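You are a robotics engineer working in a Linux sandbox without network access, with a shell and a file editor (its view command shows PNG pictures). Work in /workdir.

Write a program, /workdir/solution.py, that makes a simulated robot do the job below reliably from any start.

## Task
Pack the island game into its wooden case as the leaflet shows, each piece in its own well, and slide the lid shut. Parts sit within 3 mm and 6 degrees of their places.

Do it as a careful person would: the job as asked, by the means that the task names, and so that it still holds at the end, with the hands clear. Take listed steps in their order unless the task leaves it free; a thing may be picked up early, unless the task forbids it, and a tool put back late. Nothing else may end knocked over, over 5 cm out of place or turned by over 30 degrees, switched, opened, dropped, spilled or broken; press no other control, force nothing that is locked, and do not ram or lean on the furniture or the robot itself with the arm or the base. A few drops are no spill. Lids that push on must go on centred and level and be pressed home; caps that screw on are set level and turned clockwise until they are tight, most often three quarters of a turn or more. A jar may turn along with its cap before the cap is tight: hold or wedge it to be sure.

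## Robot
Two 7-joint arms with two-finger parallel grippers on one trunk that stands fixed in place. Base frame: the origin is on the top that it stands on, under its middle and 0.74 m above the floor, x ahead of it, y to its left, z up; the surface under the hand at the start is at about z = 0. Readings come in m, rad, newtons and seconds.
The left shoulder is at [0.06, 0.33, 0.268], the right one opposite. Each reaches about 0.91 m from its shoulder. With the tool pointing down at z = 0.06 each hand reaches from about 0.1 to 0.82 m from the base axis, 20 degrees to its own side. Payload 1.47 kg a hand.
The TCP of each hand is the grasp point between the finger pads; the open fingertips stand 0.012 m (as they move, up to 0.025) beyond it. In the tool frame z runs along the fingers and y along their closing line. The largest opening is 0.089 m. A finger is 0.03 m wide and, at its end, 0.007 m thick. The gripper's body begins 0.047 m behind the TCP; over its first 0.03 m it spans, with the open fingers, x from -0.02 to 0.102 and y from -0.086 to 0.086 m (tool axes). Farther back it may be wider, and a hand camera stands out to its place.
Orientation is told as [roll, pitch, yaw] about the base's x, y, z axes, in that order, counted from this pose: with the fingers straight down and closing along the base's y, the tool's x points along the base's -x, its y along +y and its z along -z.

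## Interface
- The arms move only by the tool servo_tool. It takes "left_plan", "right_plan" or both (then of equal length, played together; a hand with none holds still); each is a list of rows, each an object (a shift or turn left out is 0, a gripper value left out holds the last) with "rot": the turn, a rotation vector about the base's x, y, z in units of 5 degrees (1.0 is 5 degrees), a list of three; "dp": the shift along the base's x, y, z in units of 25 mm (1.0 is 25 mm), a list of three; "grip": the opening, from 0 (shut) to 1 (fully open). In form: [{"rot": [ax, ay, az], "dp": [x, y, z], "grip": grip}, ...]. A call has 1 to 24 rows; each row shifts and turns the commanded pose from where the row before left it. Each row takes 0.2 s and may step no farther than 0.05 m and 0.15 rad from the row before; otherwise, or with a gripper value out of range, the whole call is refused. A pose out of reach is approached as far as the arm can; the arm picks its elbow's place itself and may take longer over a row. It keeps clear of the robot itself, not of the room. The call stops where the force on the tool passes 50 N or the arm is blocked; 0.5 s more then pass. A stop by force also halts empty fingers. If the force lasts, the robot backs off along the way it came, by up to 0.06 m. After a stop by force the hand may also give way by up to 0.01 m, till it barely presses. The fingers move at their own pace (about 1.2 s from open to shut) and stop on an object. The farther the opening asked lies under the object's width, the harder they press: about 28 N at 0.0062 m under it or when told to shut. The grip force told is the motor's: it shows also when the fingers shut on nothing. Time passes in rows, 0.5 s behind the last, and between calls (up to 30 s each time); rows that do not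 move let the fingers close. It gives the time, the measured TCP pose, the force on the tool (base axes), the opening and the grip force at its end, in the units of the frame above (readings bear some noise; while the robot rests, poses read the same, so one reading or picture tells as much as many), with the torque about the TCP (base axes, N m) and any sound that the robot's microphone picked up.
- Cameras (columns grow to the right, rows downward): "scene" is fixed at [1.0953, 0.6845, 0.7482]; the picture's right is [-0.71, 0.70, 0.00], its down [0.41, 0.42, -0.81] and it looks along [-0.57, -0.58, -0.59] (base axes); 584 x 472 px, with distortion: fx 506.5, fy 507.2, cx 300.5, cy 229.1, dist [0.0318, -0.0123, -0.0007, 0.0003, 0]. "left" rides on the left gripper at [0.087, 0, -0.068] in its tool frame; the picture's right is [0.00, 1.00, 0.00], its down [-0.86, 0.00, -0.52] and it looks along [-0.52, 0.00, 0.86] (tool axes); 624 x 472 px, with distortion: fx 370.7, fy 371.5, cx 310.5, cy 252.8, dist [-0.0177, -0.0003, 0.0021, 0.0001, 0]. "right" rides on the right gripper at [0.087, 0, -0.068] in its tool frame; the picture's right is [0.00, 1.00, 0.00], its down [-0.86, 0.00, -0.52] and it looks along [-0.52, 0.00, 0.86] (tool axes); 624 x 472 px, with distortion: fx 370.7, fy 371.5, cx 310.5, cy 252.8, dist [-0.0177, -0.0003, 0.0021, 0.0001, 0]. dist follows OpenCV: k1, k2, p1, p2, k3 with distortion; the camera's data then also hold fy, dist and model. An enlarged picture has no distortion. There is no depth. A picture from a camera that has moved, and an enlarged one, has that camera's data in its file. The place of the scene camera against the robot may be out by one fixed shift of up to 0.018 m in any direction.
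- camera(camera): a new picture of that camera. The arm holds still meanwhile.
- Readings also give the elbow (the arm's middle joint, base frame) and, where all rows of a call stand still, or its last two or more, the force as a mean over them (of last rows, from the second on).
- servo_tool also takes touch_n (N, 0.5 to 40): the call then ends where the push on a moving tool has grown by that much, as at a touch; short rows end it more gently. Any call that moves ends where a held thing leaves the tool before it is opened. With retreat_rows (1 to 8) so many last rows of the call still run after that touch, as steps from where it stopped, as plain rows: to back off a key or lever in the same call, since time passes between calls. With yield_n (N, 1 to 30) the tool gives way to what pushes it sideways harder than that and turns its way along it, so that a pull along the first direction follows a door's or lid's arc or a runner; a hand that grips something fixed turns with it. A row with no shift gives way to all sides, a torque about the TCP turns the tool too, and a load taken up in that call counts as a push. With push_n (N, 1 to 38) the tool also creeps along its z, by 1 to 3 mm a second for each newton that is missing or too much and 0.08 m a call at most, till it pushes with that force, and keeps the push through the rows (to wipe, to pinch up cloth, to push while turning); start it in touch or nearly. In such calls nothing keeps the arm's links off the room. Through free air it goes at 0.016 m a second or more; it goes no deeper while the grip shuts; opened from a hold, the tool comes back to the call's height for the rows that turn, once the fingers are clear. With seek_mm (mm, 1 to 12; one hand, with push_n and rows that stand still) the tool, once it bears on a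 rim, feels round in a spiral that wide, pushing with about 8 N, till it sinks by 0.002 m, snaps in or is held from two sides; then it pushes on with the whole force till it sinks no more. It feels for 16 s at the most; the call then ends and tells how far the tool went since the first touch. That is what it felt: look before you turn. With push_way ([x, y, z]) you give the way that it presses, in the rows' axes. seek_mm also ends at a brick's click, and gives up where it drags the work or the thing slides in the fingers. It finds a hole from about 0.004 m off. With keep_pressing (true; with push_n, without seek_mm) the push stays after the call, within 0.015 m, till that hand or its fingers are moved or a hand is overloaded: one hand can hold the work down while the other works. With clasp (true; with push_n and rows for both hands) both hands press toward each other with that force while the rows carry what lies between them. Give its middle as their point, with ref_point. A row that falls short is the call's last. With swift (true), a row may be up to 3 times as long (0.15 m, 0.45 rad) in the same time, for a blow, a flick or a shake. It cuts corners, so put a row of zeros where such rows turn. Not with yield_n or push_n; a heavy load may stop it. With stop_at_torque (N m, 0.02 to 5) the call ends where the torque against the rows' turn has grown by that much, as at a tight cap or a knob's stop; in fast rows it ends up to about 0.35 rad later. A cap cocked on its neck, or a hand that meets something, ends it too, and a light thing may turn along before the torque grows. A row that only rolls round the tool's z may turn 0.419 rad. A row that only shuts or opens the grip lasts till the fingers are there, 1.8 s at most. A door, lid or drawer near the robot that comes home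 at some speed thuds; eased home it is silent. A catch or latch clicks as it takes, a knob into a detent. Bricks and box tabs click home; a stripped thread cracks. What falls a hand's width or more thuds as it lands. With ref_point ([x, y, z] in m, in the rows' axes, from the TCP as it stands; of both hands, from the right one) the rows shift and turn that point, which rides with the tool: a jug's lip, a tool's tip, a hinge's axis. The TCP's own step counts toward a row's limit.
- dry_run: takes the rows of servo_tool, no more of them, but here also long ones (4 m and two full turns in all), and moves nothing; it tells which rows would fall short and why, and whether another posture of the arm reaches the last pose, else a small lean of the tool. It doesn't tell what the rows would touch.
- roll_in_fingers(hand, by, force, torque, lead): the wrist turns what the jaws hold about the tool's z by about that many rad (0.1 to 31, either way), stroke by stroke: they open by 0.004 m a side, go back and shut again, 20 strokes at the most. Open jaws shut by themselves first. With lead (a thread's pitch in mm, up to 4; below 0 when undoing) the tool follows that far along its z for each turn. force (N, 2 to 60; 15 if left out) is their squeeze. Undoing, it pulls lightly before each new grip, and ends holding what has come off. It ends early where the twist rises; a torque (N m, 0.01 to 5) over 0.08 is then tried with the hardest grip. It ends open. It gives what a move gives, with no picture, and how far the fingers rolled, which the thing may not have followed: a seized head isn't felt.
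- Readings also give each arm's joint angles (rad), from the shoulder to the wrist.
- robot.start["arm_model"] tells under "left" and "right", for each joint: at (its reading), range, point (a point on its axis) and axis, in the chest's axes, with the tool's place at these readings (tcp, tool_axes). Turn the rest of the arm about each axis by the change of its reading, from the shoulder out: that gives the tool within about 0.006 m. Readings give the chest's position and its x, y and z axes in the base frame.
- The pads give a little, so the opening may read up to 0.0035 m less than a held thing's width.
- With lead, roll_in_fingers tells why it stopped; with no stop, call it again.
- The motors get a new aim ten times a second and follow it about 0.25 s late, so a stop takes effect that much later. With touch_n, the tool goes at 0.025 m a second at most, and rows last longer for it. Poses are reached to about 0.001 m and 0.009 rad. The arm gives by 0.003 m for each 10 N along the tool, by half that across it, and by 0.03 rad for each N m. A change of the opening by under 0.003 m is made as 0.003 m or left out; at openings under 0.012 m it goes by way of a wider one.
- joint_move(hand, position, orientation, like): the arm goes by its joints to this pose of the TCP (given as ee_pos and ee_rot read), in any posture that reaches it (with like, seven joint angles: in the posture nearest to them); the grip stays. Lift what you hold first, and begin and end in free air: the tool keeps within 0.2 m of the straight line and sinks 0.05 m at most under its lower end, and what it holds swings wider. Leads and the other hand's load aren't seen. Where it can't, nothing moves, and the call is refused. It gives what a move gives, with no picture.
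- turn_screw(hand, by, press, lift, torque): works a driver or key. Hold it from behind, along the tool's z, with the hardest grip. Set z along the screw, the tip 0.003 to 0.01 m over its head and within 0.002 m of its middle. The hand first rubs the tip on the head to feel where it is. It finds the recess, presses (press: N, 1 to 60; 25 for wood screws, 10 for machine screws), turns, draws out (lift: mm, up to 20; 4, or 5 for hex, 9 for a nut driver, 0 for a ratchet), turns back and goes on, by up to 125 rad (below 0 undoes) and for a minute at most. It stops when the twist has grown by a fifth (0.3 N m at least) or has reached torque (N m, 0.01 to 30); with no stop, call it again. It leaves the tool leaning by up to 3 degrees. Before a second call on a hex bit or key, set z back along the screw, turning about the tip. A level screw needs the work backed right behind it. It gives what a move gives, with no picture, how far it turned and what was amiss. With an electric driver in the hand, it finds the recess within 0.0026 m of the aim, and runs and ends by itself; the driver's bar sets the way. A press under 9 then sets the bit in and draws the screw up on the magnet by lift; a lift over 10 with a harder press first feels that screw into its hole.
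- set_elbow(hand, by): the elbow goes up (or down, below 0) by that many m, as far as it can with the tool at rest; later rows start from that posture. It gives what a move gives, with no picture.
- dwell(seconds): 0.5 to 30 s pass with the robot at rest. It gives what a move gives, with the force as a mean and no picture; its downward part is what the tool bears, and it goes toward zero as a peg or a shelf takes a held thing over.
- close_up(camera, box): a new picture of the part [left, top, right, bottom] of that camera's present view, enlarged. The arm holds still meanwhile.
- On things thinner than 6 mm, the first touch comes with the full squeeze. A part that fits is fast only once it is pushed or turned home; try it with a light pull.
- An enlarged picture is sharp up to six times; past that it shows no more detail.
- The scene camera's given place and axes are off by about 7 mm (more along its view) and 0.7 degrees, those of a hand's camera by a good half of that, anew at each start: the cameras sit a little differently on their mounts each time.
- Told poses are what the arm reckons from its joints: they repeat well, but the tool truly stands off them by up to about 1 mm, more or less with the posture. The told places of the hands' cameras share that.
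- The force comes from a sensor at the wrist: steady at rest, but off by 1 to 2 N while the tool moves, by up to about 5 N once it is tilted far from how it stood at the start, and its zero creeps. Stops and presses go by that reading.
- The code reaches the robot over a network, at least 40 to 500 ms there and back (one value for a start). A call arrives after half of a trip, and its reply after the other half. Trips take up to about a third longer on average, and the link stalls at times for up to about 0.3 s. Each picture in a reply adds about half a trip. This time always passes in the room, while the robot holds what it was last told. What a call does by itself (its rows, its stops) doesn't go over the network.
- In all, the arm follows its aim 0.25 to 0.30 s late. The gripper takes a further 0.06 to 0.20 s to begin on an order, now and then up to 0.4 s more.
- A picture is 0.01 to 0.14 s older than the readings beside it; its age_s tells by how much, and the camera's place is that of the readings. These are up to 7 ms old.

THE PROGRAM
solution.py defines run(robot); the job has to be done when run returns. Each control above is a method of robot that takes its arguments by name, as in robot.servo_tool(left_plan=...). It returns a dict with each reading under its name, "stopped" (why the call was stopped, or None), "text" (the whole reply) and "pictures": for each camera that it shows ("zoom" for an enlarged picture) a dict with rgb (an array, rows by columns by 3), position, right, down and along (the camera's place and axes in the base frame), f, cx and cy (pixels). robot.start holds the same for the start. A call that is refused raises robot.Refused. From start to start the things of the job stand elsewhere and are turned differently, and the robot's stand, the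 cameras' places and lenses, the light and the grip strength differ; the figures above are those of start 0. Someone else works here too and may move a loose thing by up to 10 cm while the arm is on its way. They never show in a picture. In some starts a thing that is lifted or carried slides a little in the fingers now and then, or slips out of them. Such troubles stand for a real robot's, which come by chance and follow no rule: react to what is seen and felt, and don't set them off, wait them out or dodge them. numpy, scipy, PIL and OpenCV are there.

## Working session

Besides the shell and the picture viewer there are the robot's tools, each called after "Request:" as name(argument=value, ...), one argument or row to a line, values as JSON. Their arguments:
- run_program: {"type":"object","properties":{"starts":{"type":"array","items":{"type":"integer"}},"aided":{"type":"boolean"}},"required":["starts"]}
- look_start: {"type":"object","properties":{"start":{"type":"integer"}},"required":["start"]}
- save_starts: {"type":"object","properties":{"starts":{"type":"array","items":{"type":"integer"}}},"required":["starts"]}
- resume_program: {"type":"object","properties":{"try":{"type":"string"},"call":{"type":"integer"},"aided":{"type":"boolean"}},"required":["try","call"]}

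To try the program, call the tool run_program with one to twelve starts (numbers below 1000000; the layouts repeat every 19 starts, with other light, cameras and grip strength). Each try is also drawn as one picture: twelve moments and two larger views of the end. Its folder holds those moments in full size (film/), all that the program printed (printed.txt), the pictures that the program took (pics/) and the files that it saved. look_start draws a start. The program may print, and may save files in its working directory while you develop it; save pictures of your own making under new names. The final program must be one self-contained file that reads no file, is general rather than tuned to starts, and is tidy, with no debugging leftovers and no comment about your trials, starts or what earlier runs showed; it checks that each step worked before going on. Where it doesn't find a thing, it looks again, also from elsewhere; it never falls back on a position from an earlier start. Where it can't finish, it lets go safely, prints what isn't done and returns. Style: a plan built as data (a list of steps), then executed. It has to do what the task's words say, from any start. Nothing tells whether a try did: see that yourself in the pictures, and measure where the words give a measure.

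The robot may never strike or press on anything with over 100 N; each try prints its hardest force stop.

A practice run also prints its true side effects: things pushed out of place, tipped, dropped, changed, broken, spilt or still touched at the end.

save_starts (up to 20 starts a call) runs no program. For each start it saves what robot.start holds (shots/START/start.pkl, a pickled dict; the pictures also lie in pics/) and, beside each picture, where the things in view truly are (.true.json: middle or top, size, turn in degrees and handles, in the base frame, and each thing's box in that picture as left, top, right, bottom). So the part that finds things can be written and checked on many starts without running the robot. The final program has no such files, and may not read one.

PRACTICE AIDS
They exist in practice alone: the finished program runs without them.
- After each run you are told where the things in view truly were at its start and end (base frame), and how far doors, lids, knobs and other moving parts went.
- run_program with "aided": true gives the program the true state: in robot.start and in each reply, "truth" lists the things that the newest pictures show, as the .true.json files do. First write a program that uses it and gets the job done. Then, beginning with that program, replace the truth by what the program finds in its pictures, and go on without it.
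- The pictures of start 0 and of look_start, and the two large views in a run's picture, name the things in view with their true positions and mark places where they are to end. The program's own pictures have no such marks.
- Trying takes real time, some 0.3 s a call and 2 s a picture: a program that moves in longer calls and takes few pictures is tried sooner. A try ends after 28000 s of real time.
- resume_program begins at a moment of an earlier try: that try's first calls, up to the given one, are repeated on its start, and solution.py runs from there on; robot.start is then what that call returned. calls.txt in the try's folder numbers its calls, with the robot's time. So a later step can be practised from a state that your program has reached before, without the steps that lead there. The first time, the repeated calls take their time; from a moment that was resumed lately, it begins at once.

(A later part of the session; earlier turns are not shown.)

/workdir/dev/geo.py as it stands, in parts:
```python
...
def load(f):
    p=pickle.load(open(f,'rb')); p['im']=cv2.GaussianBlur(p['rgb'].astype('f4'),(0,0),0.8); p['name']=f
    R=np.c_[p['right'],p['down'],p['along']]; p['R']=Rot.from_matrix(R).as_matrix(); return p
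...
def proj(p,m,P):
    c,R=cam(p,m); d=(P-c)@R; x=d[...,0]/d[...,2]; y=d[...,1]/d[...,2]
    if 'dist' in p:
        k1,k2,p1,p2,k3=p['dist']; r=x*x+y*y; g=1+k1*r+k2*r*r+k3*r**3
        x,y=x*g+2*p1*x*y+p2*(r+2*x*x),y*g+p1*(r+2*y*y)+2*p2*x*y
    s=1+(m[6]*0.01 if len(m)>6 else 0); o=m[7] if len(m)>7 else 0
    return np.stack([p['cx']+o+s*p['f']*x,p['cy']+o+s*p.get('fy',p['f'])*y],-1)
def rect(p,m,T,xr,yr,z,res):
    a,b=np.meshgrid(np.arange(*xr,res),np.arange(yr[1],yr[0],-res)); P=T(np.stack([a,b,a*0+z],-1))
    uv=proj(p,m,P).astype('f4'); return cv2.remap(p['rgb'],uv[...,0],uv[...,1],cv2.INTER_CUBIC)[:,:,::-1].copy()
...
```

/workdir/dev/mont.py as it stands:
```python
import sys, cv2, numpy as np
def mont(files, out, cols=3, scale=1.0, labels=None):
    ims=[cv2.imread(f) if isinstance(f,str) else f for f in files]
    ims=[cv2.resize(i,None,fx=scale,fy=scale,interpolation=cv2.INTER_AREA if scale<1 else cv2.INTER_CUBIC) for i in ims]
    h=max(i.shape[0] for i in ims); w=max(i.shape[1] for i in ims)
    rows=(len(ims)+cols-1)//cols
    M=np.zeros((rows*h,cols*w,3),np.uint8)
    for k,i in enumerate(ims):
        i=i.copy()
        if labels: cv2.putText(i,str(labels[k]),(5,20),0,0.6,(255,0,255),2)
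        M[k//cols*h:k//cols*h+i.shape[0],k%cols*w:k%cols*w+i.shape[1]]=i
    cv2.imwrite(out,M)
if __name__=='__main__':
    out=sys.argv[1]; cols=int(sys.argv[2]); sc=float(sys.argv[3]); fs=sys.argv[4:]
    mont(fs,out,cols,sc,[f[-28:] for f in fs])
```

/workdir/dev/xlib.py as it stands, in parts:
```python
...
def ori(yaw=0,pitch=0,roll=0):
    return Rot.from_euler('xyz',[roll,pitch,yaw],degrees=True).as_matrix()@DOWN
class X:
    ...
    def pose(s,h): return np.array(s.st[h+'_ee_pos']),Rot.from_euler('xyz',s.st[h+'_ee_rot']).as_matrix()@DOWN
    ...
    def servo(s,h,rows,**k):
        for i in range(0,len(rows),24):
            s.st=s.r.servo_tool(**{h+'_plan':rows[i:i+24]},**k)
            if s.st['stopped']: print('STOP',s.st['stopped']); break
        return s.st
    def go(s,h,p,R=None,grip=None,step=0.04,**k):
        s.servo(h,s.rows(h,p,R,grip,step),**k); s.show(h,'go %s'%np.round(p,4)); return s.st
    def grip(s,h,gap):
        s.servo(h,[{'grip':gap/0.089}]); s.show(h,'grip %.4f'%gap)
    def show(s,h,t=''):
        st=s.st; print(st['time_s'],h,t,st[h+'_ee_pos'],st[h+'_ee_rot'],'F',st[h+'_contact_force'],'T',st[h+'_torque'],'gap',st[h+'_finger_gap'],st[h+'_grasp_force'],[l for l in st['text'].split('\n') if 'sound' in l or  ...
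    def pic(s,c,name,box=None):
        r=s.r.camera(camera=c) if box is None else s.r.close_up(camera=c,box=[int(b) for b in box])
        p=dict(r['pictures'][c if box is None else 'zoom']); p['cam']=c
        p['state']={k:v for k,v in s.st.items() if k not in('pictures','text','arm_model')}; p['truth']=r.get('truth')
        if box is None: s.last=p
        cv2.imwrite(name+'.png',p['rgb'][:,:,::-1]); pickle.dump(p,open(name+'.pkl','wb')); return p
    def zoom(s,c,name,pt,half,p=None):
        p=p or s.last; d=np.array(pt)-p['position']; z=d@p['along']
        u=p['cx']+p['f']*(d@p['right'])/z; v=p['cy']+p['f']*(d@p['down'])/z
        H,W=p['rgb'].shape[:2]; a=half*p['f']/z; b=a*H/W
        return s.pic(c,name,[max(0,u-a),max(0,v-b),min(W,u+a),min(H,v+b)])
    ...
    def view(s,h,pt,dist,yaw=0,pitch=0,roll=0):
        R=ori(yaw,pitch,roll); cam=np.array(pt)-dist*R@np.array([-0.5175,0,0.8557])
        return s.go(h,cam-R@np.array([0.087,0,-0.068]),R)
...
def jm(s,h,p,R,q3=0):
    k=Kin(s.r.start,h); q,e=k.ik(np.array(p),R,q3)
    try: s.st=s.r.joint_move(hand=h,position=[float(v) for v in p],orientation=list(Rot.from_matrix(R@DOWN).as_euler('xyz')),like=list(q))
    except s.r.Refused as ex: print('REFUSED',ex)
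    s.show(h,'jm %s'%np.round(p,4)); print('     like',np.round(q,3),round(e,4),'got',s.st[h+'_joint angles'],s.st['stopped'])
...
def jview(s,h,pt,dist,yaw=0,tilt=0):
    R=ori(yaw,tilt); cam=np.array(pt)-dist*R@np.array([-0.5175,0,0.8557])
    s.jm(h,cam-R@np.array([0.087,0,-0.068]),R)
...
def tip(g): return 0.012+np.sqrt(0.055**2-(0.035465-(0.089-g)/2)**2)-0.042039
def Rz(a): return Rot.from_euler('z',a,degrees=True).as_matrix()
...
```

```bash
cd /workdir; R=$(ls -d runs/*|tail -1); grep -v -e like -e ' jm ' $R/log.txt | sed 's/ T \[[^]]*\]//; s/right //; s/\[\]//' | awk '/^==/{n=0} {n++; if(n==1||n==4||n>5)print}' | cut -c1-230; python3 dev/mont.py dev/m.png 4 0.75 $R/{*_sidez,red_low,orange_low,timer_low,pawn_low,die_low,die_over,die_hover,die_done}.png
```

```text
== red
13.3 go [ 0.43   -0.185   0.0515] [0.4303, -0.1846, 0.0645] [-0.002, 0.005, -3.14] F [-0.2, 0.2, 1.5] gap 0.0461 0.1 
15.6 go [ 0.43   -0.185   0.1315] [0.4288, -0.1859, 0.1295] [0.004, -0.004, -3.14] F [-0.2, -0.2, 0.2] gap 0.0259 0.1 
21.6 go [0.4439 0.0212 0.0705] [0.4434, 0.0221, 0.0718] [-0.001, 0.0, 3.114] F [0.1, -0.3, 0.4] gap 0.0259 0.1 
24.5 go [0.4439 0.0212 0.0505] [0.4439, 0.0215, 0.0501] [0.001, 0.0, 3.114] F [0.1, 0.0, 0.6] gap 0.0259 0.1 
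25.5 grip 0.0360 [0.4439, 0.0215, 0.0509] [0.001, 0.0, 3.114] F [0.2, -0.4, 0.4] gap 0.036 0.0 
26.7 go [0.4439 0.0215 0.1309] [0.4433, 0.0213, 0.1312] [-0.001, 0.0, 3.114] F [-0.1, -0.4, 0.2] gap 0.036 0.1 
== blue
34.4 grip 0.0260 [0.4295, -0.3154, 0.0516] [0.0, -0.002, -3.136] F [0.2, 0.0, 0.5] gap 0.0317 13.3 
40.3 go [0.4454 0.0744 0.0705] [0.4463, 0.0721, 0.0718] [0.0, 0.002, 3.108] F [-0.1, 0.1, 0.3] gap 0.0317 12.8 
STOP stopped in row 5 (hand): the force on the tool changed by as much as was asked; the commanded pose now lies on the row's line, as far along as the tool got
42.0 go [0.4454 0.0744 0.0505] [0.4452, 0.0737, 0.0673] [0.0, 0.0, 3.108] F [-0.6, 0.0, 0.2] gap 0.0317 13.1 
STOP stopped in row 3 (hand): it sank and bears again, or is held from two sides; the commanded pose is now the measured one
45.5 seek [0.445, 0.0726, 0.0537] [-0.002, -0.003, 3.11] F [0.1, -0.3, 1.0] gap 0.0317 13.7 
 ['stopped in row 3 (hand): it sank and bears again, or is held from two sides; the commanded pose is now the measured one']
47.0 grip 0.0360 [0.445, 0.0727, 0.0537] [-0.002, -0.003, 3.11] F [0.3, -0.2, 0.5] gap 0.036 0.1 
48.0 go [0.445  0.0727 0.1337] [0.4448, 0.072, 0.1334] [0.0, -0.003, 3.11] F [0.4, -0.3, 0.2] gap 0.036 0.1 
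== green
55.5 grip 0.0260 [0.4299, -0.12, 0.0518] [0.0, 0.002, -3.141] F [0.0, 0.1, 0.3] gap 0.0317 13.6 
63.0 go [0.4484 0.1266 0.0705] [0.4478, 0.1268, 0.0704] [-0.002, 0.005, 3.113] F [0.0, -0.2, 0.3] gap 0.0317 13.7 
STOP stopped in row 4 (hand): the force on the tool changed by as much as was asked; the commanded pose now lies on the row's line, as far along as the tool got
64.5 go [0.4484 0.1266 0.0505] [0.4478, 0.1272, 0.0679] [-0.002, 0.005, 3.113] F [0.1, -0.2, 1.1] gap 0.0317 13.3 
STOP stopped in row 3 (hand): it sank and bears again, or is held from two sides; the commanded pose is now the measured one
69.7 seek [0.4453, 0.1256, 0.0538] [0.0, 0.0, 3.117] F [0.0, -0.5, 1.0] gap 0.0317 12.9 
 ['stopped in row 3 (hand): it sank and bears again, or is held from two sides; the commanded pose is now the measured one']
71.2 grip 0.0360 [0.4454, 0.1257, 0.0537] [0.0, 0.0, 3.117] F [0.0, -0.3, 0.4] gap 0.036 0.0 
73.0 go [0.4454 0.1257 0.1337] [0.4456, 0.1248, 0.1325] [0.0, 0.0, 3.117] F [0.2, -0.2, 0.2] gap 0.036 0.1 
== yellow
82.5 grip 0.0260 [0.4291, -0.2497, 0.0522] [-0.002, -0.004, 3.138] F [0.1, -0.2, 0.6] gap 0.0317 13.1 
REFUSED it found no way there; nothing moved
STOP stopped in row 9 (hand): the force on the tool changed by as much as was asked; the commanded pose now lies on the row's line, as far along as the tool got
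97.2 go [0.4483 0.1772 0.0705] [0.4432, 0.0589, 0.0892] [0.002, 0.001, 3.126] F [0.0, 0.0, 0.6] gap 0.0317 13.3 
STOP stopped in row 2 (hand): the force on the tool changed by as much as was asked; the commanded pose now lies on the row's line, as far along as the tool got
98.3 go [0.4483 0.1772 0.0505] [0.444, 0.0588, 0.0891] [0.002, 0.003, 3.124] F [-0.7, -0.7, 2.2] gap 0.0317 13.7 
STOP stopped in row 3 (hand): it sank and bears again, or is held from two sides; the commanded pose is now the measured one
104.4 seek [0.4473, 0.0535, 0.0809] [-0.007, 0.016, 3.126] F [0.2, 0.1, 0.4] gap 0.0317 13.3 
 ['stopped in row 3 (hand): it sank and bears again, or is held from two sides; the commanded pose is now the measured one']
105.4 grip 0.0360 [0.4473, 0.0527, 0.0809] [-0.007, 0.017, 3.126] F [-0.1, -2.3, 1.0] gap 0.0355 0.0 
106.4 go [0.4473 0.0527 0.1609] [0.4462, 0.0539, 0.1615] [-0.008, 0.017, 3.126] F [0.1, -0.2, 0.4] gap 0.036 0.1 
== teal
115.8 grip 0.0120 [0.5153, -0.16, 0.0583] [0.002, 0.0, -1.571] F [0.1, 0.1, 0.5] gap 0.0179 19.1 
123.0 go [0.4963 0.0318 0.077 ] [0.4954, 0.0331, 0.077] [0.003, 0.0, -1.597] F [0.3, 0.1, 0.1] gap 0.0179 18.8 
125.9 go [0.4963 0.0318 0.056 ] [0.4966, 0.0323, 0.0554] [0.003, 0.0, -1.599] F [0.2, 0.1, -0.1] gap 0.0179 19.7 
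127.0 grip 0.0220 [0.4969, 0.032, 0.0561] [-0.001, 0.007, -1.599] F [0.0, 0.2, 0.5] gap 0.0221 0.0 
128.2 go [0.4969 0.032  0.1361] [0.4969, 0.032, 0.1365] [0.0, 0.009, -1.599] F [0.0, -0.2, 0.4] gap 0.0221 0.0 
== orange
136.2 grip 0.0120 [0.5145, -0.275, 0.0584] [0.003, -0.003, -1.571] F [0.2, 0.0, 0.6] gap 0.0179 18.7 
144.8 go [0.5352 0.0297 0.077 ] [0.5347, 0.03, 0.0768] [0.003, 0.004, -1.601] F [0.2, 0.1, 0.2] gap 0.0179 19.0 
147.7 go [0.5352 0.0297 0.056 ] [0.5354, 0.0294, 0.0561] [-0.004, -0.002, -1.592] F [0.2, 0.2, -0.1] gap 0.0179 18.5 
148.7 grip 0.0220 [0.5354, 0.0295, 0.0562] [-0.004, -0.002, -1.592] F [0.1, 0.2, 0.2] gap 0.0221 0.1 
150.5 go [0.5354 0.0295 0.1362] [0.5353, 0.0293, 0.1352] [-0.004, -0.002, -1.592] F [0.4, -0.2, 0.0] gap 0.0221 0.0 
== timer
160.0 grip 0.0690 [0.5998, -0.2814, 0.0341] [0.0, -0.002, 3.142] F [0.0, -0.1, 0.6] gap 0.0749 17.7 
STOP stopped in row 2 (hand): the force on the tool changed by as much as was asked; the commanded pose now lies on the row's line, as far along as the tool got
167.3 go [0.4978 0.1218 0.053 ] [0.4986, 0.1213, 0.0816] [0.0, 0.0, 3.116] F [-0.5, 0.0, 1.6] gap 0.0749 17.9 
STOP stopped in row 3 (hand): the force on the tool changed by as much as was asked; the commanded pose now lies on the row's line, as far along as the tool got
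168.7 go [0.4978 0.1218 0.037 ] [0.4986, 0.1213, 0.0816] [0.0, 0.0, 3.116] F [-0.4, -0.2, 1.1] gap 0.0749 17.6 
STOP stopped in row 3 (hand): it sank and bears again, or is held from two sides; the commanded pose is now the measured one
178.6 seek [0.4926, 0.1228, 0.0726] [0.028, 0.008, 3.107] F [0.0, 0.1, 1.6] gap 0.0749 17.6 
 ['stopped in row 3 (hand): it sank and bears again, or is held from two sides; the commanded pose is now the measured one']
180.2 grip 0.0790 [0.4923, 0.1231, 0.0726] [0.028, 0.008, 3.105] F [-0.1, 1.5, 0.5] gap 0.0787 0.2 
181.4 go [0.4923 0.1231 0.1526] [0.4916, 0.1228, 0.1524] [0.03, 0.005, 3.107] F [0.1, -0.2, 0.0] gap 0.0792 0.0 
== pawn
191.7 grip 0.0140 [0.6007, -0.1195, 0.045] [0.002, -0.002, -1.566] F [0.4, -0.3, 0.3] gap 0.0192 18.1 
REFUSED it found no way there; nothing moved
STOP stopped in row 6 (hand): the force on the tool changed by as much as was asked; the commanded pose now lies on the row's line, as far along as the tool got
203.2 go [0.4976 0.1868 0.064 ] [0.4979, 0.1769, 0.0808] [0.007, 0.005, -1.595] F [0.9, -0.1, -0.4] gap 0.0192 18.2 
STOP stopped in row 19 (hand): the force on the tool changed by as much as was asked; the commanded pose now lies on the row's line, as far along as the tool got
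208.4 go [0.4976 0.1868 0.046 ] [0.4986, 0.1864, 0.0512] [0.0, 0.002, -1.596] F [0.2, 0.2, 0.7] gap 0.0192 18.2 
STOP stopped in row 3 (hand): the arm was blocked (upper arm on something outside); the commanded pose is now the measured one
212.6 seek [0.4962, 0.1876, 0.0538] [0.016, 0.003, -1.594] F [0.3, -0.2, 0.1] gap 0.0192 17.9 
 ['hardest press of base, trunk or arm so far: 52 N', 'stops so far: 1', 'stopped in row 3 (hand): the arm was blocked (upper arm on something outside); the commanded pose is now the measured one']
STOP stopped in row 1 (left hand): the arm was blocked (arm near the other arm); the commanded pose is now the measured one
213.2 grip 0.0240 [0.4961, 0.1884, 0.0562] [0.021, 0.003, -1.592] F [-0.1, -0.2, 0.2] gap 0.024 0.0 
214.2 go [0.4961 0.1884 0.1362] [0.4997, 0.1824, 0.1272] [0.009, 0.0, -1.599] F [5.5, -3.7, -7.0] gap 0.024 0.1 
== die
223.6 grip 0.0140 [0.6, -0.1855, 0.0399] [-0.005, -0.004, 3.141] F [0.0, -0.3, 0.3] gap 0.02 18.2 
STOP stopped in row 2 (hand): the force on the tool changed by as much as was asked; the commanded pose now lies on the row's line, as far along as the tool got
231.3 go [0.5401 0.0976 0.059 ] [0.5409, 0.0969, 0.0816] [0.004, -0.005, 3.108] F [-0.4, -0.5, 0.9] gap 0.02 17.5 
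STOP stopped in row 3 (hand): the force on the tool changed by as much as was asked; the commanded pose now lies on the row's line, as far along as the tool got
232.6 go [0.5401 0.0976 0.045 ] [0.5407, 0.0967, 0.0816] [0.004, -0.005, 3.11] F [-0.2, -0.4, 1.2] gap 0.02 18.1 
STOP stopped in row 3 (hand): it sank and bears again, or is held from two sides; the commanded pose is now the measured one
239.2 seek [0.5379, 0.1002, 0.055] [-0.002, -0.002, 3.1] F [0.3, 0.3, 0.8] gap 0.02 17.7 
 ['hardest press of base, trunk or arm so far: 52 N', 'stops so far: 2', 'stopped in row 3 (hand): it sank and bears again, or is held from two sides; the commanded pose is now the measured one']
241.5 grip 0.0240 [0.5373, 0.101, 0.055] [-0.002, 0.0, 3.1] F [0.4, -0.3, 0.4] gap 0.024 0.0 
242.7 go [0.5373 0.101  0.135 ] [0.5371, 0.1009, 0.1346] [-0.002, -0.002, 3.1] F [-0.1, 0.1, -0.1] gap 0.024 0.1 
```

View /workdir/dev/m.png

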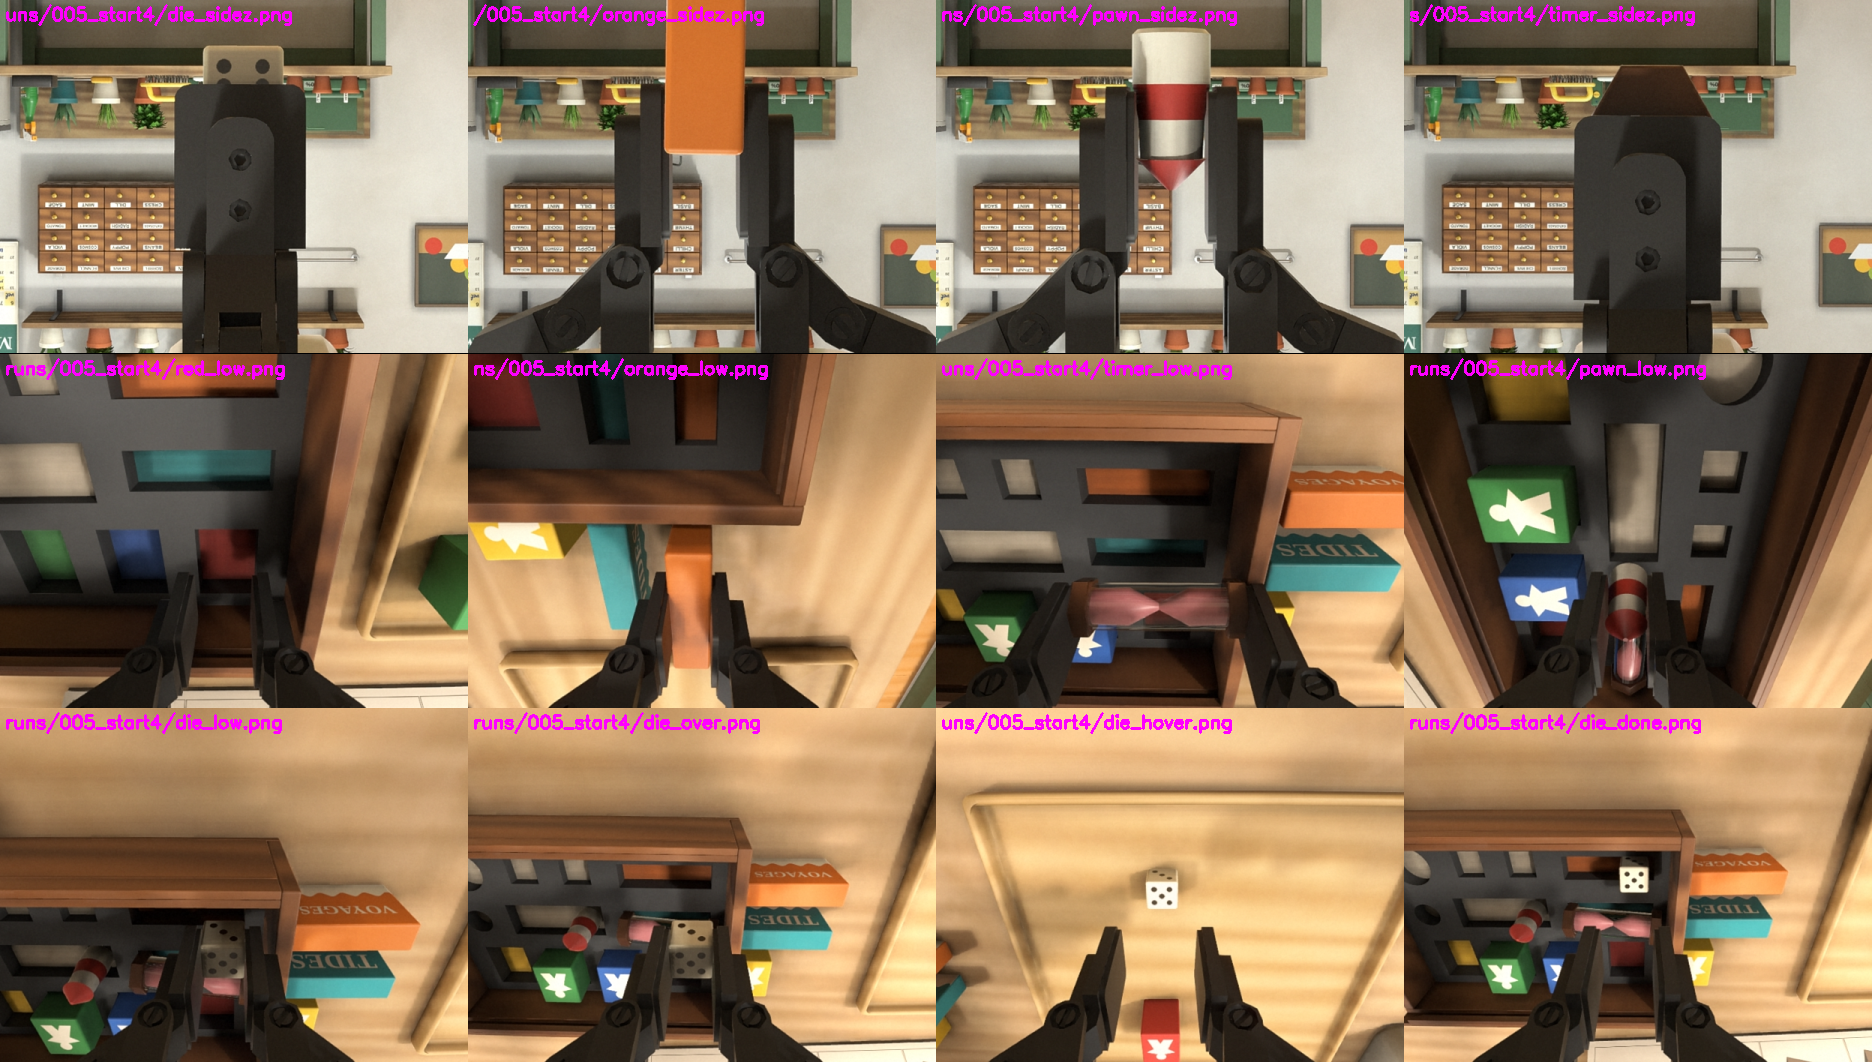

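```bash
cd /workdir; cat > dev/e4.py <<'E'
@quiet
def run(robot):
    x=X(robot)
    x.jm('left',[0.42,0.45,0.3],ori(180))
    x.jm('right',[0.45,-0.2,0.2],ori(180))
    print('== awareness')
    for p in ([0.4483,0.1772,0.1325],[0.4976,0.1868,0.128],[0.4976,0.215,0.128],[0.4976,0.23,0.12]):
        x.jm('right',p,ori(180))
    x.jm('right',[0.45,-0.1,0.25],ori(180))
    x.jm('right',[0.55,-0.33,0.25],ori(180))
    x.jview('left',[0.12,-0.33,0.33],0.55,-125,-55); x.pic('left','arm1'); x.pic('scene','arm2')
    x.jm('right',[0.45,-0.65,0.3],ori(180)); x.pic('left','arm3')
    x.jm('left',[0.62,0.45,0.15],ori(180)); 
    x.jm('right',[0.45,-0.1,0.3],ori(180))
    x.jview('right',[0.1,0.33,0.33],0.5,150,-50); x.pic('right','arm4')
    x.jview('right',[0.2,0.0,0.1],0.5,180,-20); x.pic('right','leaflet')
    x.jm('right',[0.5,-0.0,0.2],ori(180))
    x.jview('left',[0.12,-0.3,0.33],0.75,-130,-50); x.pic('left','arm5'); x.zoom('left','arm5z',[0.12,-0.3,0.33],0.25)
    x.jm('left',[0.42,0.45,0.3],ori(180))
    print('== finger probe')
    C=np.array([0.4921,0.0979,0]); A=88.4; h='right'
    x.grip(h,0.03); R=ori(A+180)
    for d in (9,13,14.5,16,19):
        p=C+Rz(A)@np.array([-0.02,-0.077+0.015+d*1e-3,0.075+tip(0.03)])
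        x.jm(h,p,R); x.go(h,p,R); x.go(h,p-[0,0,0.06],R,step=0.003,touch_n=1.5); print('PROBE',d,'tip z',x.pose(h)[0][2]-tip(0.03)); x.go(h,p,R)
        x.pic(h,'probe%d'%d); print(x.last['truth'][0])
    print('== lift case')
    R=ori(A+180); p=C+Rz(A)@np.array([0,-0.081,0.026+tip(0.008)])
    x.jm(h,p+[0,0,0.06],R); x.go(h,p,R,touch_n=5); x.grip(h,0); x.pic(h,'hold0')
    for z in (0.005,0.015,0.04):
        x.go(h,p+[0,0,z],R,step=0.005); x.servo(h,[{}]*3); x.show(h); x.pic(h,'hold%d'%(z*1000)); print(x.last['truth'][0])
    x.go(h,p+[0,0,0.001],R,step=0.005)
    for k in (1,2,3):
        x.go(h,C+Rz(-10*k)@(p-C)+[0,0,0.001],Rz(-10*k)@R,step=0.004)
    x.pic(h,'drag'); print(x.last['truth'][0])
    x.grip(h,0.03); x.go(h,x.pose(h)[0]+[0,0,0.1])
E
cat dev/xlib.py dev/e4.py > solution.py
cat > dev/r3.py <<'E'
from geo import *
from mont import mont
p=load('runs/003_start1/lid_top.pkl')
R=Rot.from_euler('z',89,degrees=True).as_matrix(); t=np.array([475,296,0]); T=lambda P:(P@R.T+t)*1e-3
i=rect(p,np.zeros(6),T,(-160,160),(-200,120),21.5,1/3)
i[:,::60]=i[:,::60]//2+[0,100,0]; i[::60]=i[::60]//2+[0,100,0]
cv2.imwrite('dev/m2.png',i)
E
python3 dev/r3.py
```

```text
(no output)
```

Request:
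run_program(
  starts=[4],
  aided=true,
)

```text
start 4: the program ran to its end; ended at 97 s after 70 calls; force stops 0; side effects: none; picture: runs/006_start4/film.png
truly, at the start (base frame, m): game case middle [0.491, 0.098, 0.032], turned 89.0 degrees; player box middle [0.43, -0.185, 0.023], turned 90.0 degrees; player box middle [0.43, -0.315, 0.023], turned 90.0 degrees; player box middle [0.43, -0.12, 0.023], turned 90.0 degrees; player box middle [0.43, -0.25, 0.023], turned 90.0 degrees; card deck middle [0.515, -0.16, 0.027], turned 90.0 degrees; card deck middle [0.515, -0.275, 0.027], turned 90.0 degrees; sand timer middle [0.6, -0.282, 0.017], turned -180.0 degrees; game die middle [0.6, -0.185, 0.015], turned 90.0 degrees; game die middle [0.619, 0.455, 0.015], turned 97.0 degrees; coin pot middle [0.628, 0.376, 0.022], turned 97.0 degrees; lighthouse pawn middle [0.6, -0.12, 0.026], turned 90.0 degrees; sliding lid middle [0.44, 0.556, 0.027], turned -133.0 degrees; island game leaflet middle [0.201, -0.038, 0.133], turned 90.0 degrees; island game tray middle [0.519, 0.444, 0.009], turned 97.0 degrees; island game tray middle [0.515, -0.215, 0.008], turned 90.0 degrees
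truly, at the end (base frame, m): game case middle [0.492, 0.098, 0.032], turned 58.0 degrees; player box middle [0.43, -0.185, 0.023], turned 90.0 degrees; player box middle [0.43, -0.315, 0.023], turned 90.0 degrees; player box middle [0.43, -0.12, 0.023], turned 90.0 degrees; player box middle [0.43, -0.25, 0.023], turned 90.0 degrees; card deck middle [0.515, -0.16, 0.027], turned 90.0 degrees; card deck middle [0.515, -0.275, 0.027], turned 90.0 degrees; sand timer middle [0.6, -0.282, 0.017], turned -180.0 degrees; game die middle [0.6, -0.185, 0.015], turned 90.0 degrees; game die middle [0.619, 0.455, 0.015], turned 97.0 degrees; coin pot middle [0.628, 0.376, 0.022], turned 97.0 degrees; lighthouse pawn middle [0.6, -0.12, 0.026], turned 90.0 degrees; sliding lid middle [0.44, 0.556, 0.027], turned -133.0 degrees; island game tray middle [0.515, -0.215, 0.008], turned 90.0 degrees; island game tray middle [0.519, 0.444, 0.009], turned 97.0 degrees; island game leaflet middle [0.206, -0.024, 0.133], turned 90.0 degrees
```

```bash
cd /workdir; R=$(ls -d runs/*|tail -1); grep -A1 -e REFUSED $R/log.txt | cut -c1-80;  sed -n '/awareness/,+9p' $R/log.txt | grep like; sed -n '/finger probe/,/lift/p' $R/log.txt | grep -e PROBE -e name | cut -c1-110;  sed -n '/lift case/,$p' $R/log.txt | grep -v like| cut -c1-150; python3 dev/mont.py dev/m.png 3 0.8 $R/{arm[1-4],arm5z,leaflet}.png
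```

```text
REFUSED it found no way there; nothing moved
28.3 right jm [0.4343 0.137  0.4297] [0.4506, -0.1007, 0.2999] [0.0, 0.0, 3.142]
     like [ 0.917  0.667  0.     1.375 -0.     1.1    0.917] 0.0 got [0.906, 0.661, 0.012, 1.382, -0.007, 1.096, 0.92] None
     like [ 0.868  0.842  0.     1.092 -0.     1.208  0.868] 0.0 got [0.864, 0.84, 0.007, 1.098, -0.005, 1.204, 0.869] None
     like [ 0.894  0.976  0.     0.857 -0.     1.309  0.894] 0.0 got [0.89, 0.972, 0.009, 0.864, -0.007, 1.306, 0.897] None
     like [ 0.907  1.086  0.     0.683 -0.     1.373  0.907] 0.0 got [0.904, 1.08, 0.009, 0.691, -0.009, 1.368, 0.911] None
PROBE 9 tip z 0.05656342249962055
{'name': 'game case', 'centre': [0.491, 0.098, 0.032], 'size': [0.24, 0.17, 0.064], 'yaw': 89.0, 'tilt': 0, 'f
PROBE 13 tip z 0.05646342249962056
{'name': 'game case', 'centre': [0.491, 0.098, 0.032], 'size': [0.24, 0.17, 0.064], 'yaw': 89.0, 'tilt': 0, 'f
PROBE 14.5 tip z 0.023563422499620554
{'name': 'game case', 'centre': [0.492, 0.098, 0.032], 'size': [0.24, 0.17, 0.064], 'yaw': 89.0, 'tilt': 0, 'f
PROBE 16 tip z 0.022163422499620555
{'name': 'game case', 'centre': [0.492, 0.098, 0.032], 'size': [0.24, 0.17, 0.064], 'yaw': 89.0, 'tilt': 0, 'f
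PROBE 19 tip z 0.021363422499620553
{'name': 'game case', 'centre': [0.492, 0.098, 0.032], 'size': [0.24, 0.17, 0.064], 'yaw': 89.0, 'tilt': 0, 'f
== lift case
75.2 right jm [0.5731 0.0956 0.1107] [0.5735, 0.096, 0.1103] [-0.002, 0.0, -1.593] F [-0.2, 0.0, 0.1] T [0.01, -0.03, 0.0] gap 0.0304 0.1 []
78.2 right go [0.5731 0.0956 0.0507] [0.5724, 0.0953, 0.0511] [-0.002, 0.0, -1.604] F [0.2, -0.2, 0.7] T [0.04, 0.03, 0.0] gap 0.0304 0.1 []
79.5 right grip 0.0000 [0.5727, 0.0952, 0.0513] [0.0, 0.0, -1.599] F [0.6, -0.7, 1.0] T [0.04, -0.05, 0.17] gap 0.008 22.7 []
80.5 right go [0.5731 0.0956 0.0557] [0.573, 0.0957, 0.053] [0.004, -0.002, -1.602] F [-0.2, -0.4, -3.5] T [-0.1, -0.17, 0.0] gap 0.008 23.1 []
81.6 right  [0.5733, 0.0957, 0.0538] [0.007, 0.0, -1.602] F [-0.3, -0.5, -4.4] T [0.13, -0.35, 0.02] gap 0.008 22.3 []
{'name': 'game case', 'centre': [0.492, 0.099, 0.033], 'size': [0.24, 0.17, 0.064], 'yaw': 88.0, 'tilt': 1, 'foot_top_z': [0.0, 0.067]}
83.0 right go [0.5731 0.0956 0.0657] [0.5728, 0.0954, 0.0678] [0.002, -0.003, -1.604] F [0.0, -0.1, -5.3] T [0.03, -0.42, -0.01] gap 0.008 23.4 []
84.1 right  [0.5733, 0.0954, 0.068] [-0.003, -0.004, -1.604] F [0.1, -0.3, -4.6] T [0.04, -0.39, 0.0] gap 0.008 23.0 []
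{'name': 'game case', 'centre': [0.492, 0.099, 0.048], 'size': [0.24, 0.17, 0.064], 'yaw': 88.0, 'tilt': 0, 'foot_top_z': [0.015, 0.081]}
86.0 right go [0.5731 0.0956 0.0907] [0.5733, 0.096, 0.09] [-0.005, 0.0, -1.595] F [0.3, 0.1, -5.0] T [-0.01, -0.36, 0.0] gap 0.008 23.1 []
87.2 right  [0.5733, 0.096, 0.0901] [-0.005, 0.0, -1.595] F [0.3, 0.0, -4.8] T [0.0, -0.35, 0.0] gap 0.008 22.6 []
{'name': 'game case', 'centre': [0.492, 0.098, 0.07], 'size': [0.24, 0.17, 0.064], 'yaw': 89.0, 'tilt': 0, 'foot_top_z': [0.038, 0.103]}
89.6 right go [0.5731 0.0956 0.0517] [0.5734, 0.0957, 0.052] [-0.003, 0.002, -1.599] F [-0.1, -0.6, -3.0] T [0.13, -0.15, 0.09] gap 0.008 22.9 []
91.0 right go [0.5714 0.0816 0.0517] [0.5714, 0.0816, 0.0522] [0.002, 0.002, -1.766] F [0.4, -0.6, -2.2] T [-0.14, 0.01, 0.14] gap 0.008 23.1 []
92.4 right go [0.5674 0.0681 0.0517] [0.5672, 0.0684, 0.0525] [-0.004, 0.0, -1.951] F [-0.1, 0.1, 0.0] T [0.01, 0.01, 0.23] gap 0.008 23.2 []
93.8 right go [0.5611 0.0555 0.0517] [0.5609, 0.0556, 0.0521] [0.001, -0.002, -2.121] F [-0.2, 0.0, 1.4] T [0.28, -0.14, 0.31] gap 0.008 22.8 []
{'name': 'game case', 'centre': [0.492, 0.099, 0.032], 'size': [0.24, 0.17, 0.064], 'yaw': 59.0, 'tilt': 0, 'foot_top_z': [0.0, 0.064]}
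95.5 right grip 0.0300 [0.5608, 0.0561, 0.0521] [0.003, -0.004, -2.123] F [0.4, -0.3, 0.3] T [0.06, 0.06, 0.0] gap 0.0296 0.0 []
96.9 right go [0.5608 0.0561 0.1521] [0.5607, 0.0552, 0.1506] [0.003, -0.002, -2.123] F [0.2, -0.1, 0.7] T [0.02, 0.03, 0.0] gap 0.0296 0.0 []
```

View /workdir/dev/m.png

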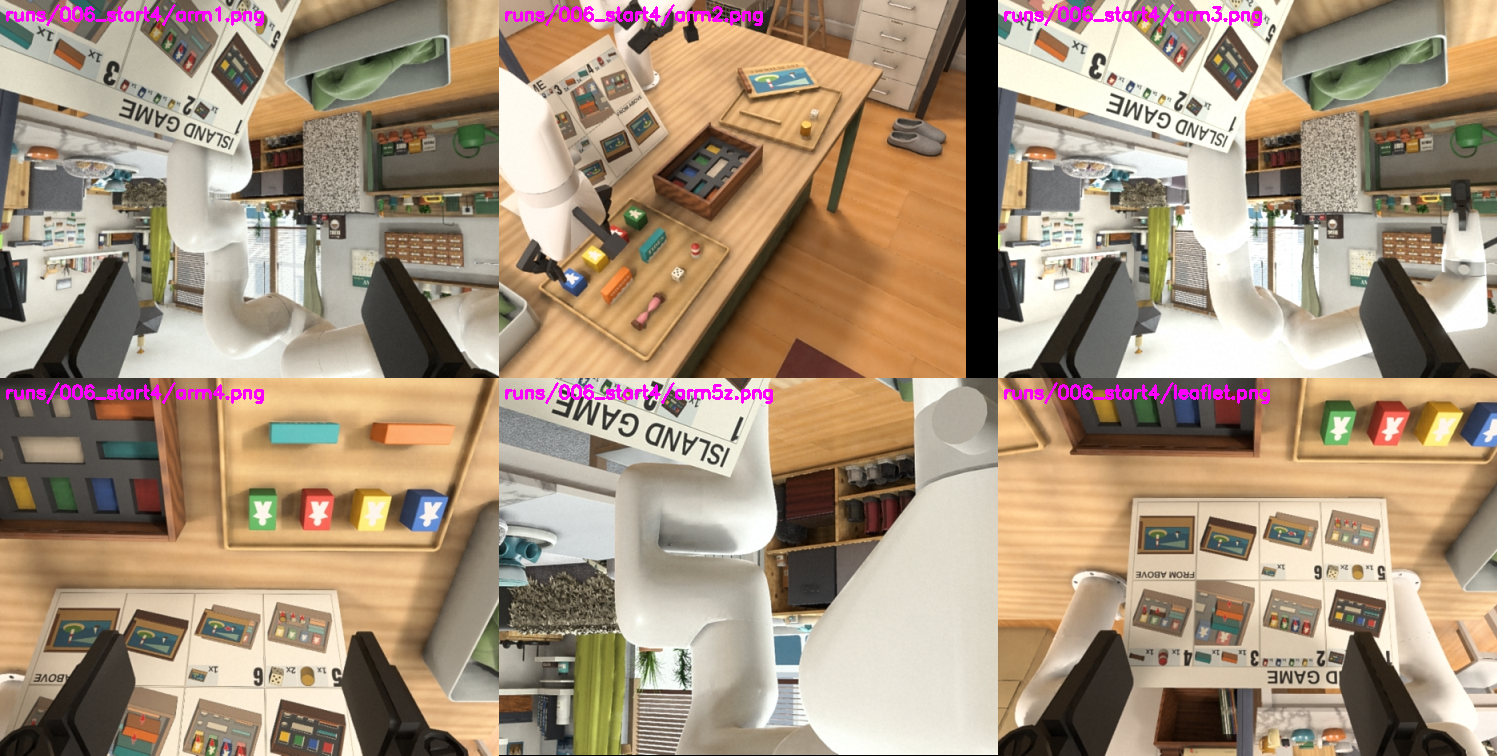

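View /workdir/dev/m2.png

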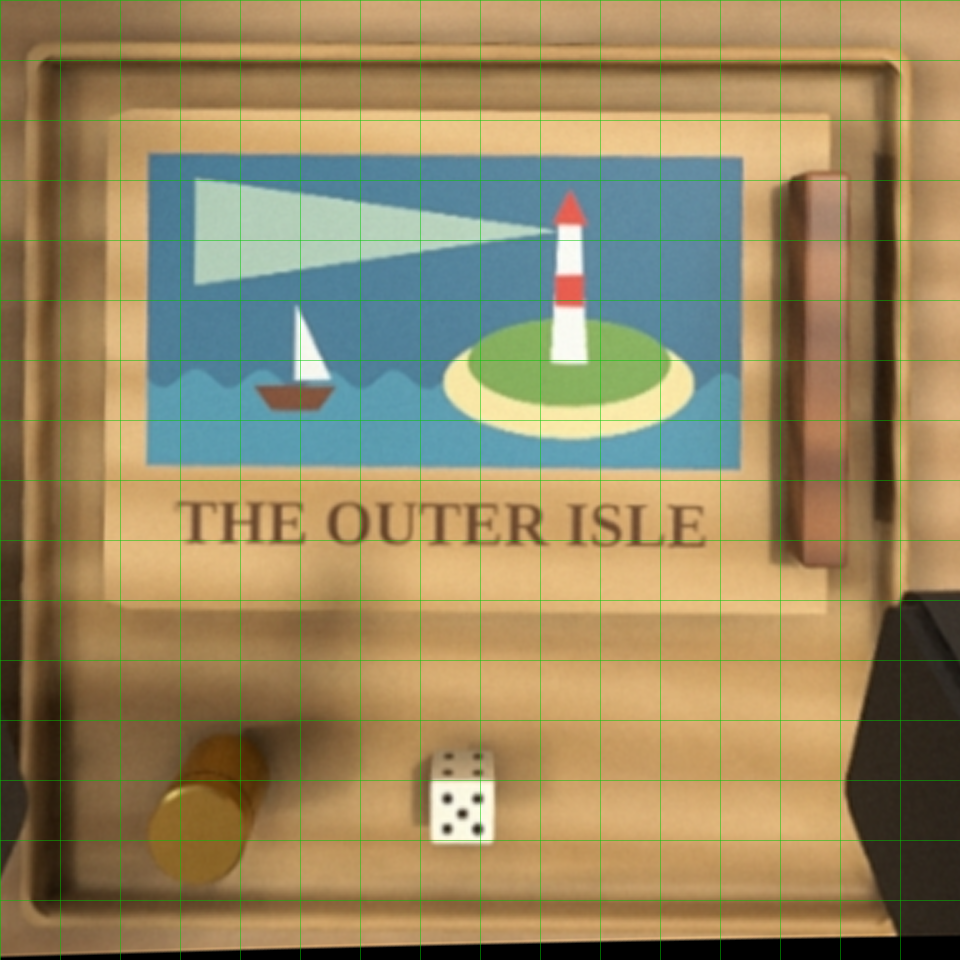

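```bash
cd /workdir; cat > dev/col.py <<'E'
from geo import *
import json
p=load('runs/005_start4/red_hover.pkl'); print([t['centre'] for t in p['truth'] if 'box' in t['name']],p['state']['right_ee_pos'])
out={}
for s in range(20):
    d=pickle.load(open(f'shots/{s}/start.pkl','rb'))
    for c in ('left','right','scene'):
        p=d['pictures'][c]; p['R']=Rot.from_matrix(np.c_[p['right'],p['down'],p['along']]).as_matrix()
        im=cv2.GaussianBlur(p['rgb'].astype('f4'),(0,0),1); L=np.log(im+6); F=np.dstack([L[...,0]-L[...,1],L[...,1]-L[...,2],im.max(2)])
        T=json.load(open(f'shots/{s}/pics/000_{c}.true.json'))['things']
        def add(n,t,loc,r=0,key=None):
            P=np.r_[t['centre'][:2],0]+Rot.from_euler('z',t['yaw'],degrees=True).apply(np.array(loc)*1e-3); u,v=proj(p,np.zeros(6),P).astype(int)
            if 8<u<570 and 8<v<(320 if c!='scene' and not 170<u<440 else 460):
                w=F[v-r:v+r+1,u-r:u+r+1].reshape(-1,3); out.setdefault(n,[]).append(w[np.argmax(key(w))] if key else w[0])
        tr=[t for t in T if 'tray' in t['name'] and t['centre'][1]<0]
        for t in tr:
            t=dict(t)
            for n,x in (('blue',-100),('yellow',-35),('red',30),('green',95)):
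                add(n,t,(x,85,41),5,lambda w:np.hypot(w[:,0]-.2,w[:,1]-.3)*(w[:,2]>50))
            add('teal',t,(55,0,49)); add('orange',t,(-60,0,49)); add('tealside',t,(55,0,35)); add('orangeside',t,(-60,0,35)); add('pink',t,(-50,-85,20),4,lambda w:-w[:,1]); add('tray',t,(0,-42,5))
        for t in T:
            n=t['name']
            if 'pot' in n: add('pottop',t,(0,0,38)); add('pot',t,(0,0,20))
            if 'die' in n: add('die',t,(0,0,25),3,lambda w:w[:,2])
            if 'lid' in n: add('sky',t,(60,40,22)); add('sea',t,(-30,-28,22)); add('beam',t,(-70,36,22)); add('isle',t,(48,-8,22)); add('lidwood',t,(0,-73,22)); add('handle',t,(108,0,38))
            if 'case' in n:
                for k,l in dict(wred=(-78,46,8),wblue=(-26,46,8),wgreen=(26,46,8),wyellow=(78,46,8),wwhite=(24,-5,10),grey=(-20,-25,20),table=(0,0,0)).items(): add(k,t,l)
                add('casewood',t,(-116,0,62))
            if 'leaf' in n: add('card',t,(0,-90,8),2,lambda w:w[:,2]); add('table2',t,(0,-115,0))
for n,v in out.items(): print(n.ljust(10),len(v),*np.percentile(v,[12,50,88],axis=0).T.round(2).tolist())
E
python3 dev/col.py
```

```text
[[0.458, -0.173, 0.023], [0.43, -0.315, 0.023], [0.43, -0.12, 0.023], [0.43, -0.25, 0.023]] [0.4303, -0.1853, 0.1111]
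wred       55 [0.11, 0.63, 0.86] [0.04, 0.15, 0.43] [57.05, 108.75, 159.72]
wblue      57 [-0.29, -0.22, 0.14] [-0.44, -0.37, 0.12] [59.9, 96.6, 142.26]
wgreen     59 [-0.47, -0.38, 0.16] [0.08, 0.44, 0.5] [59.48, 91.05, 130.36]
wyellow    54 [0.16, 0.23, 0.39] [0.17, 0.89, 1.0] [68.76, 142.98, 195.0]
wwhite     59 [0.02, 0.07, 0.11] [0.05, 0.13, 0.18] [89.2, 173.17, 207.37]
grey       59 [-0.03, 0.01, 0.05] [-0.0, 0.03, 0.07] [64.19, 78.62, 95.27]
table      60 [0.0, 0.04, 0.1] [0.02, 0.09, 0.17] [73.8, 110.05, 193.23]
die        79 [-0.0, 0.02, 0.19] [0.01, 0.06, 0.34] [210.42, 242.7, 253.91]
pottop     40 [0.2, 0.29, 0.37] [0.67, 0.84, 0.93] [131.45, 150.89, 185.08]
pot        41 [0.24, 0.34, 0.46] [0.58, 0.88, 1.22] [129.74, 148.5, 177.98]
sky        36 [-0.53, -0.45, -0.26] [-0.22, -0.17, -0.1] [143.19, 169.3, 196.88]
sea        37 [-0.56, -0.39, 0.15] [-0.15, -0.09, 0.31] [172.36, 194.89, 221.37]
beam       36 [-0.34, -0.18, -0.09] [-0.12, 0.05, 0.11] [163.74, 213.25, 244.04]
isle       40 [-0.34, -0.23, 0.02] [0.11, 0.45, 0.62] [168.45, 195.22, 240.18]
lidwood    39 [0.09, 0.17, 0.23] [0.29, 0.34, 0.41] [172.83, 222.62, 245.77]
handle     34 [0.19, 0.32, 0.41] [0.21, 0.33, 0.44] [113.5, 148.98, 182.25]
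card       35 [0.03, 0.08, 0.19] [0.09, 0.13, 0.32] [167.91, 200.3, 230.7]
table2     42 [0.16, 0.2, 0.25] [0.29, 0.32, 0.38] [149.38, 185.33, 222.7]
yellow     39 [-0.02, 0.03, 0.35] [-0.01, 0.72, 1.45] [150.93, 220.45, 254.7]
red        40 [-0.0, 0.7, 1.09] [-0.0, 0.13, 0.36] [129.54, 220.67, 254.62]
green      40 [-0.54, -0.46, -0.1] [0.17, 0.51, 0.69] [94.81, 159.34, 213.81]
teal       40 [-0.64, -0.56, -0.26] [-0.01, 0.03, 0.14] [129.92, 181.67, 212.8]
orange     39 [0.18, 0.33, 0.57] [0.28, 0.39, 0.71] [188.34, 236.3, 254.47]
tealside   40 [-0.71, -0.59, -0.07] [-0.02, 0.04, 0.21] [109.33, 159.21, 202.29]
orangeside 40 [0.19, 0.39, 0.6] [0.31, 0.51, 0.76] [168.59, 214.38, 252.55]
tray       40 [0.1, 0.17, 0.21] [0.28, 0.33, 0.39] [204.03, 225.56, 253.9]
casewood   46 [0.2, 0.4, 0.49] [0.15, 0.36, 0.51] [52.26, 110.84, 146.77]
blue       34 [-0.42, -0.24, -0.1] [-0.46, -0.38, -0.14] [114.29, 182.49, 247.77]
pink       38 [0.17, 0.27, 0.39] [-0.01, 0.03, 0.21] [175.18, 229.39, 253.28]
```

```bash
cd /workdir
cat > dev/r4.py <<'E'
from geo import *
from mont import mont
v=pickle.load(open('dev/v.pkl','rb')); m=np.array([v['m%d'%i] for i in range(8)])
def TT(t,e): 
    R=Rot.from_euler('ZX',e,degrees=True).as_matrix(); return lambda P:(P@R.T+t)*1e-3
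a=rect(load('runs/004_start4/a_box.pkl'),m,TT([430.5,-185,0],[90,0]),(-20,20),(-25,25),41.3,0.1)
b=rect(load('runs/004_start4/a_deck.pkl'),m,TT([515.5,-160,27],[90,90]),(-40,0),(-25,25),9,0.1)
c=rect(load('runs/004_start4/a_timer.pkl'),m,TT([600.5,-282.5,0],[90,0]),(0,40),(-25,25),17,0.1)
d=rect(load('runs/006_start4/leaflet.pkl'),m,TT([302.5,-24,0],[90,62]),(-250,250),(-50,450),0,1)
for i in (a,b,c,d):
    i[:,::50]=i[:,::50]//2+[0,100,0]; i[::50]=i[::50]//2+[0,100,0]
cv2.imwrite('dev/m.png',np.hstack([a,b,c,d]))
E
python3 dev/r4.py
```

```text
(no output)
```

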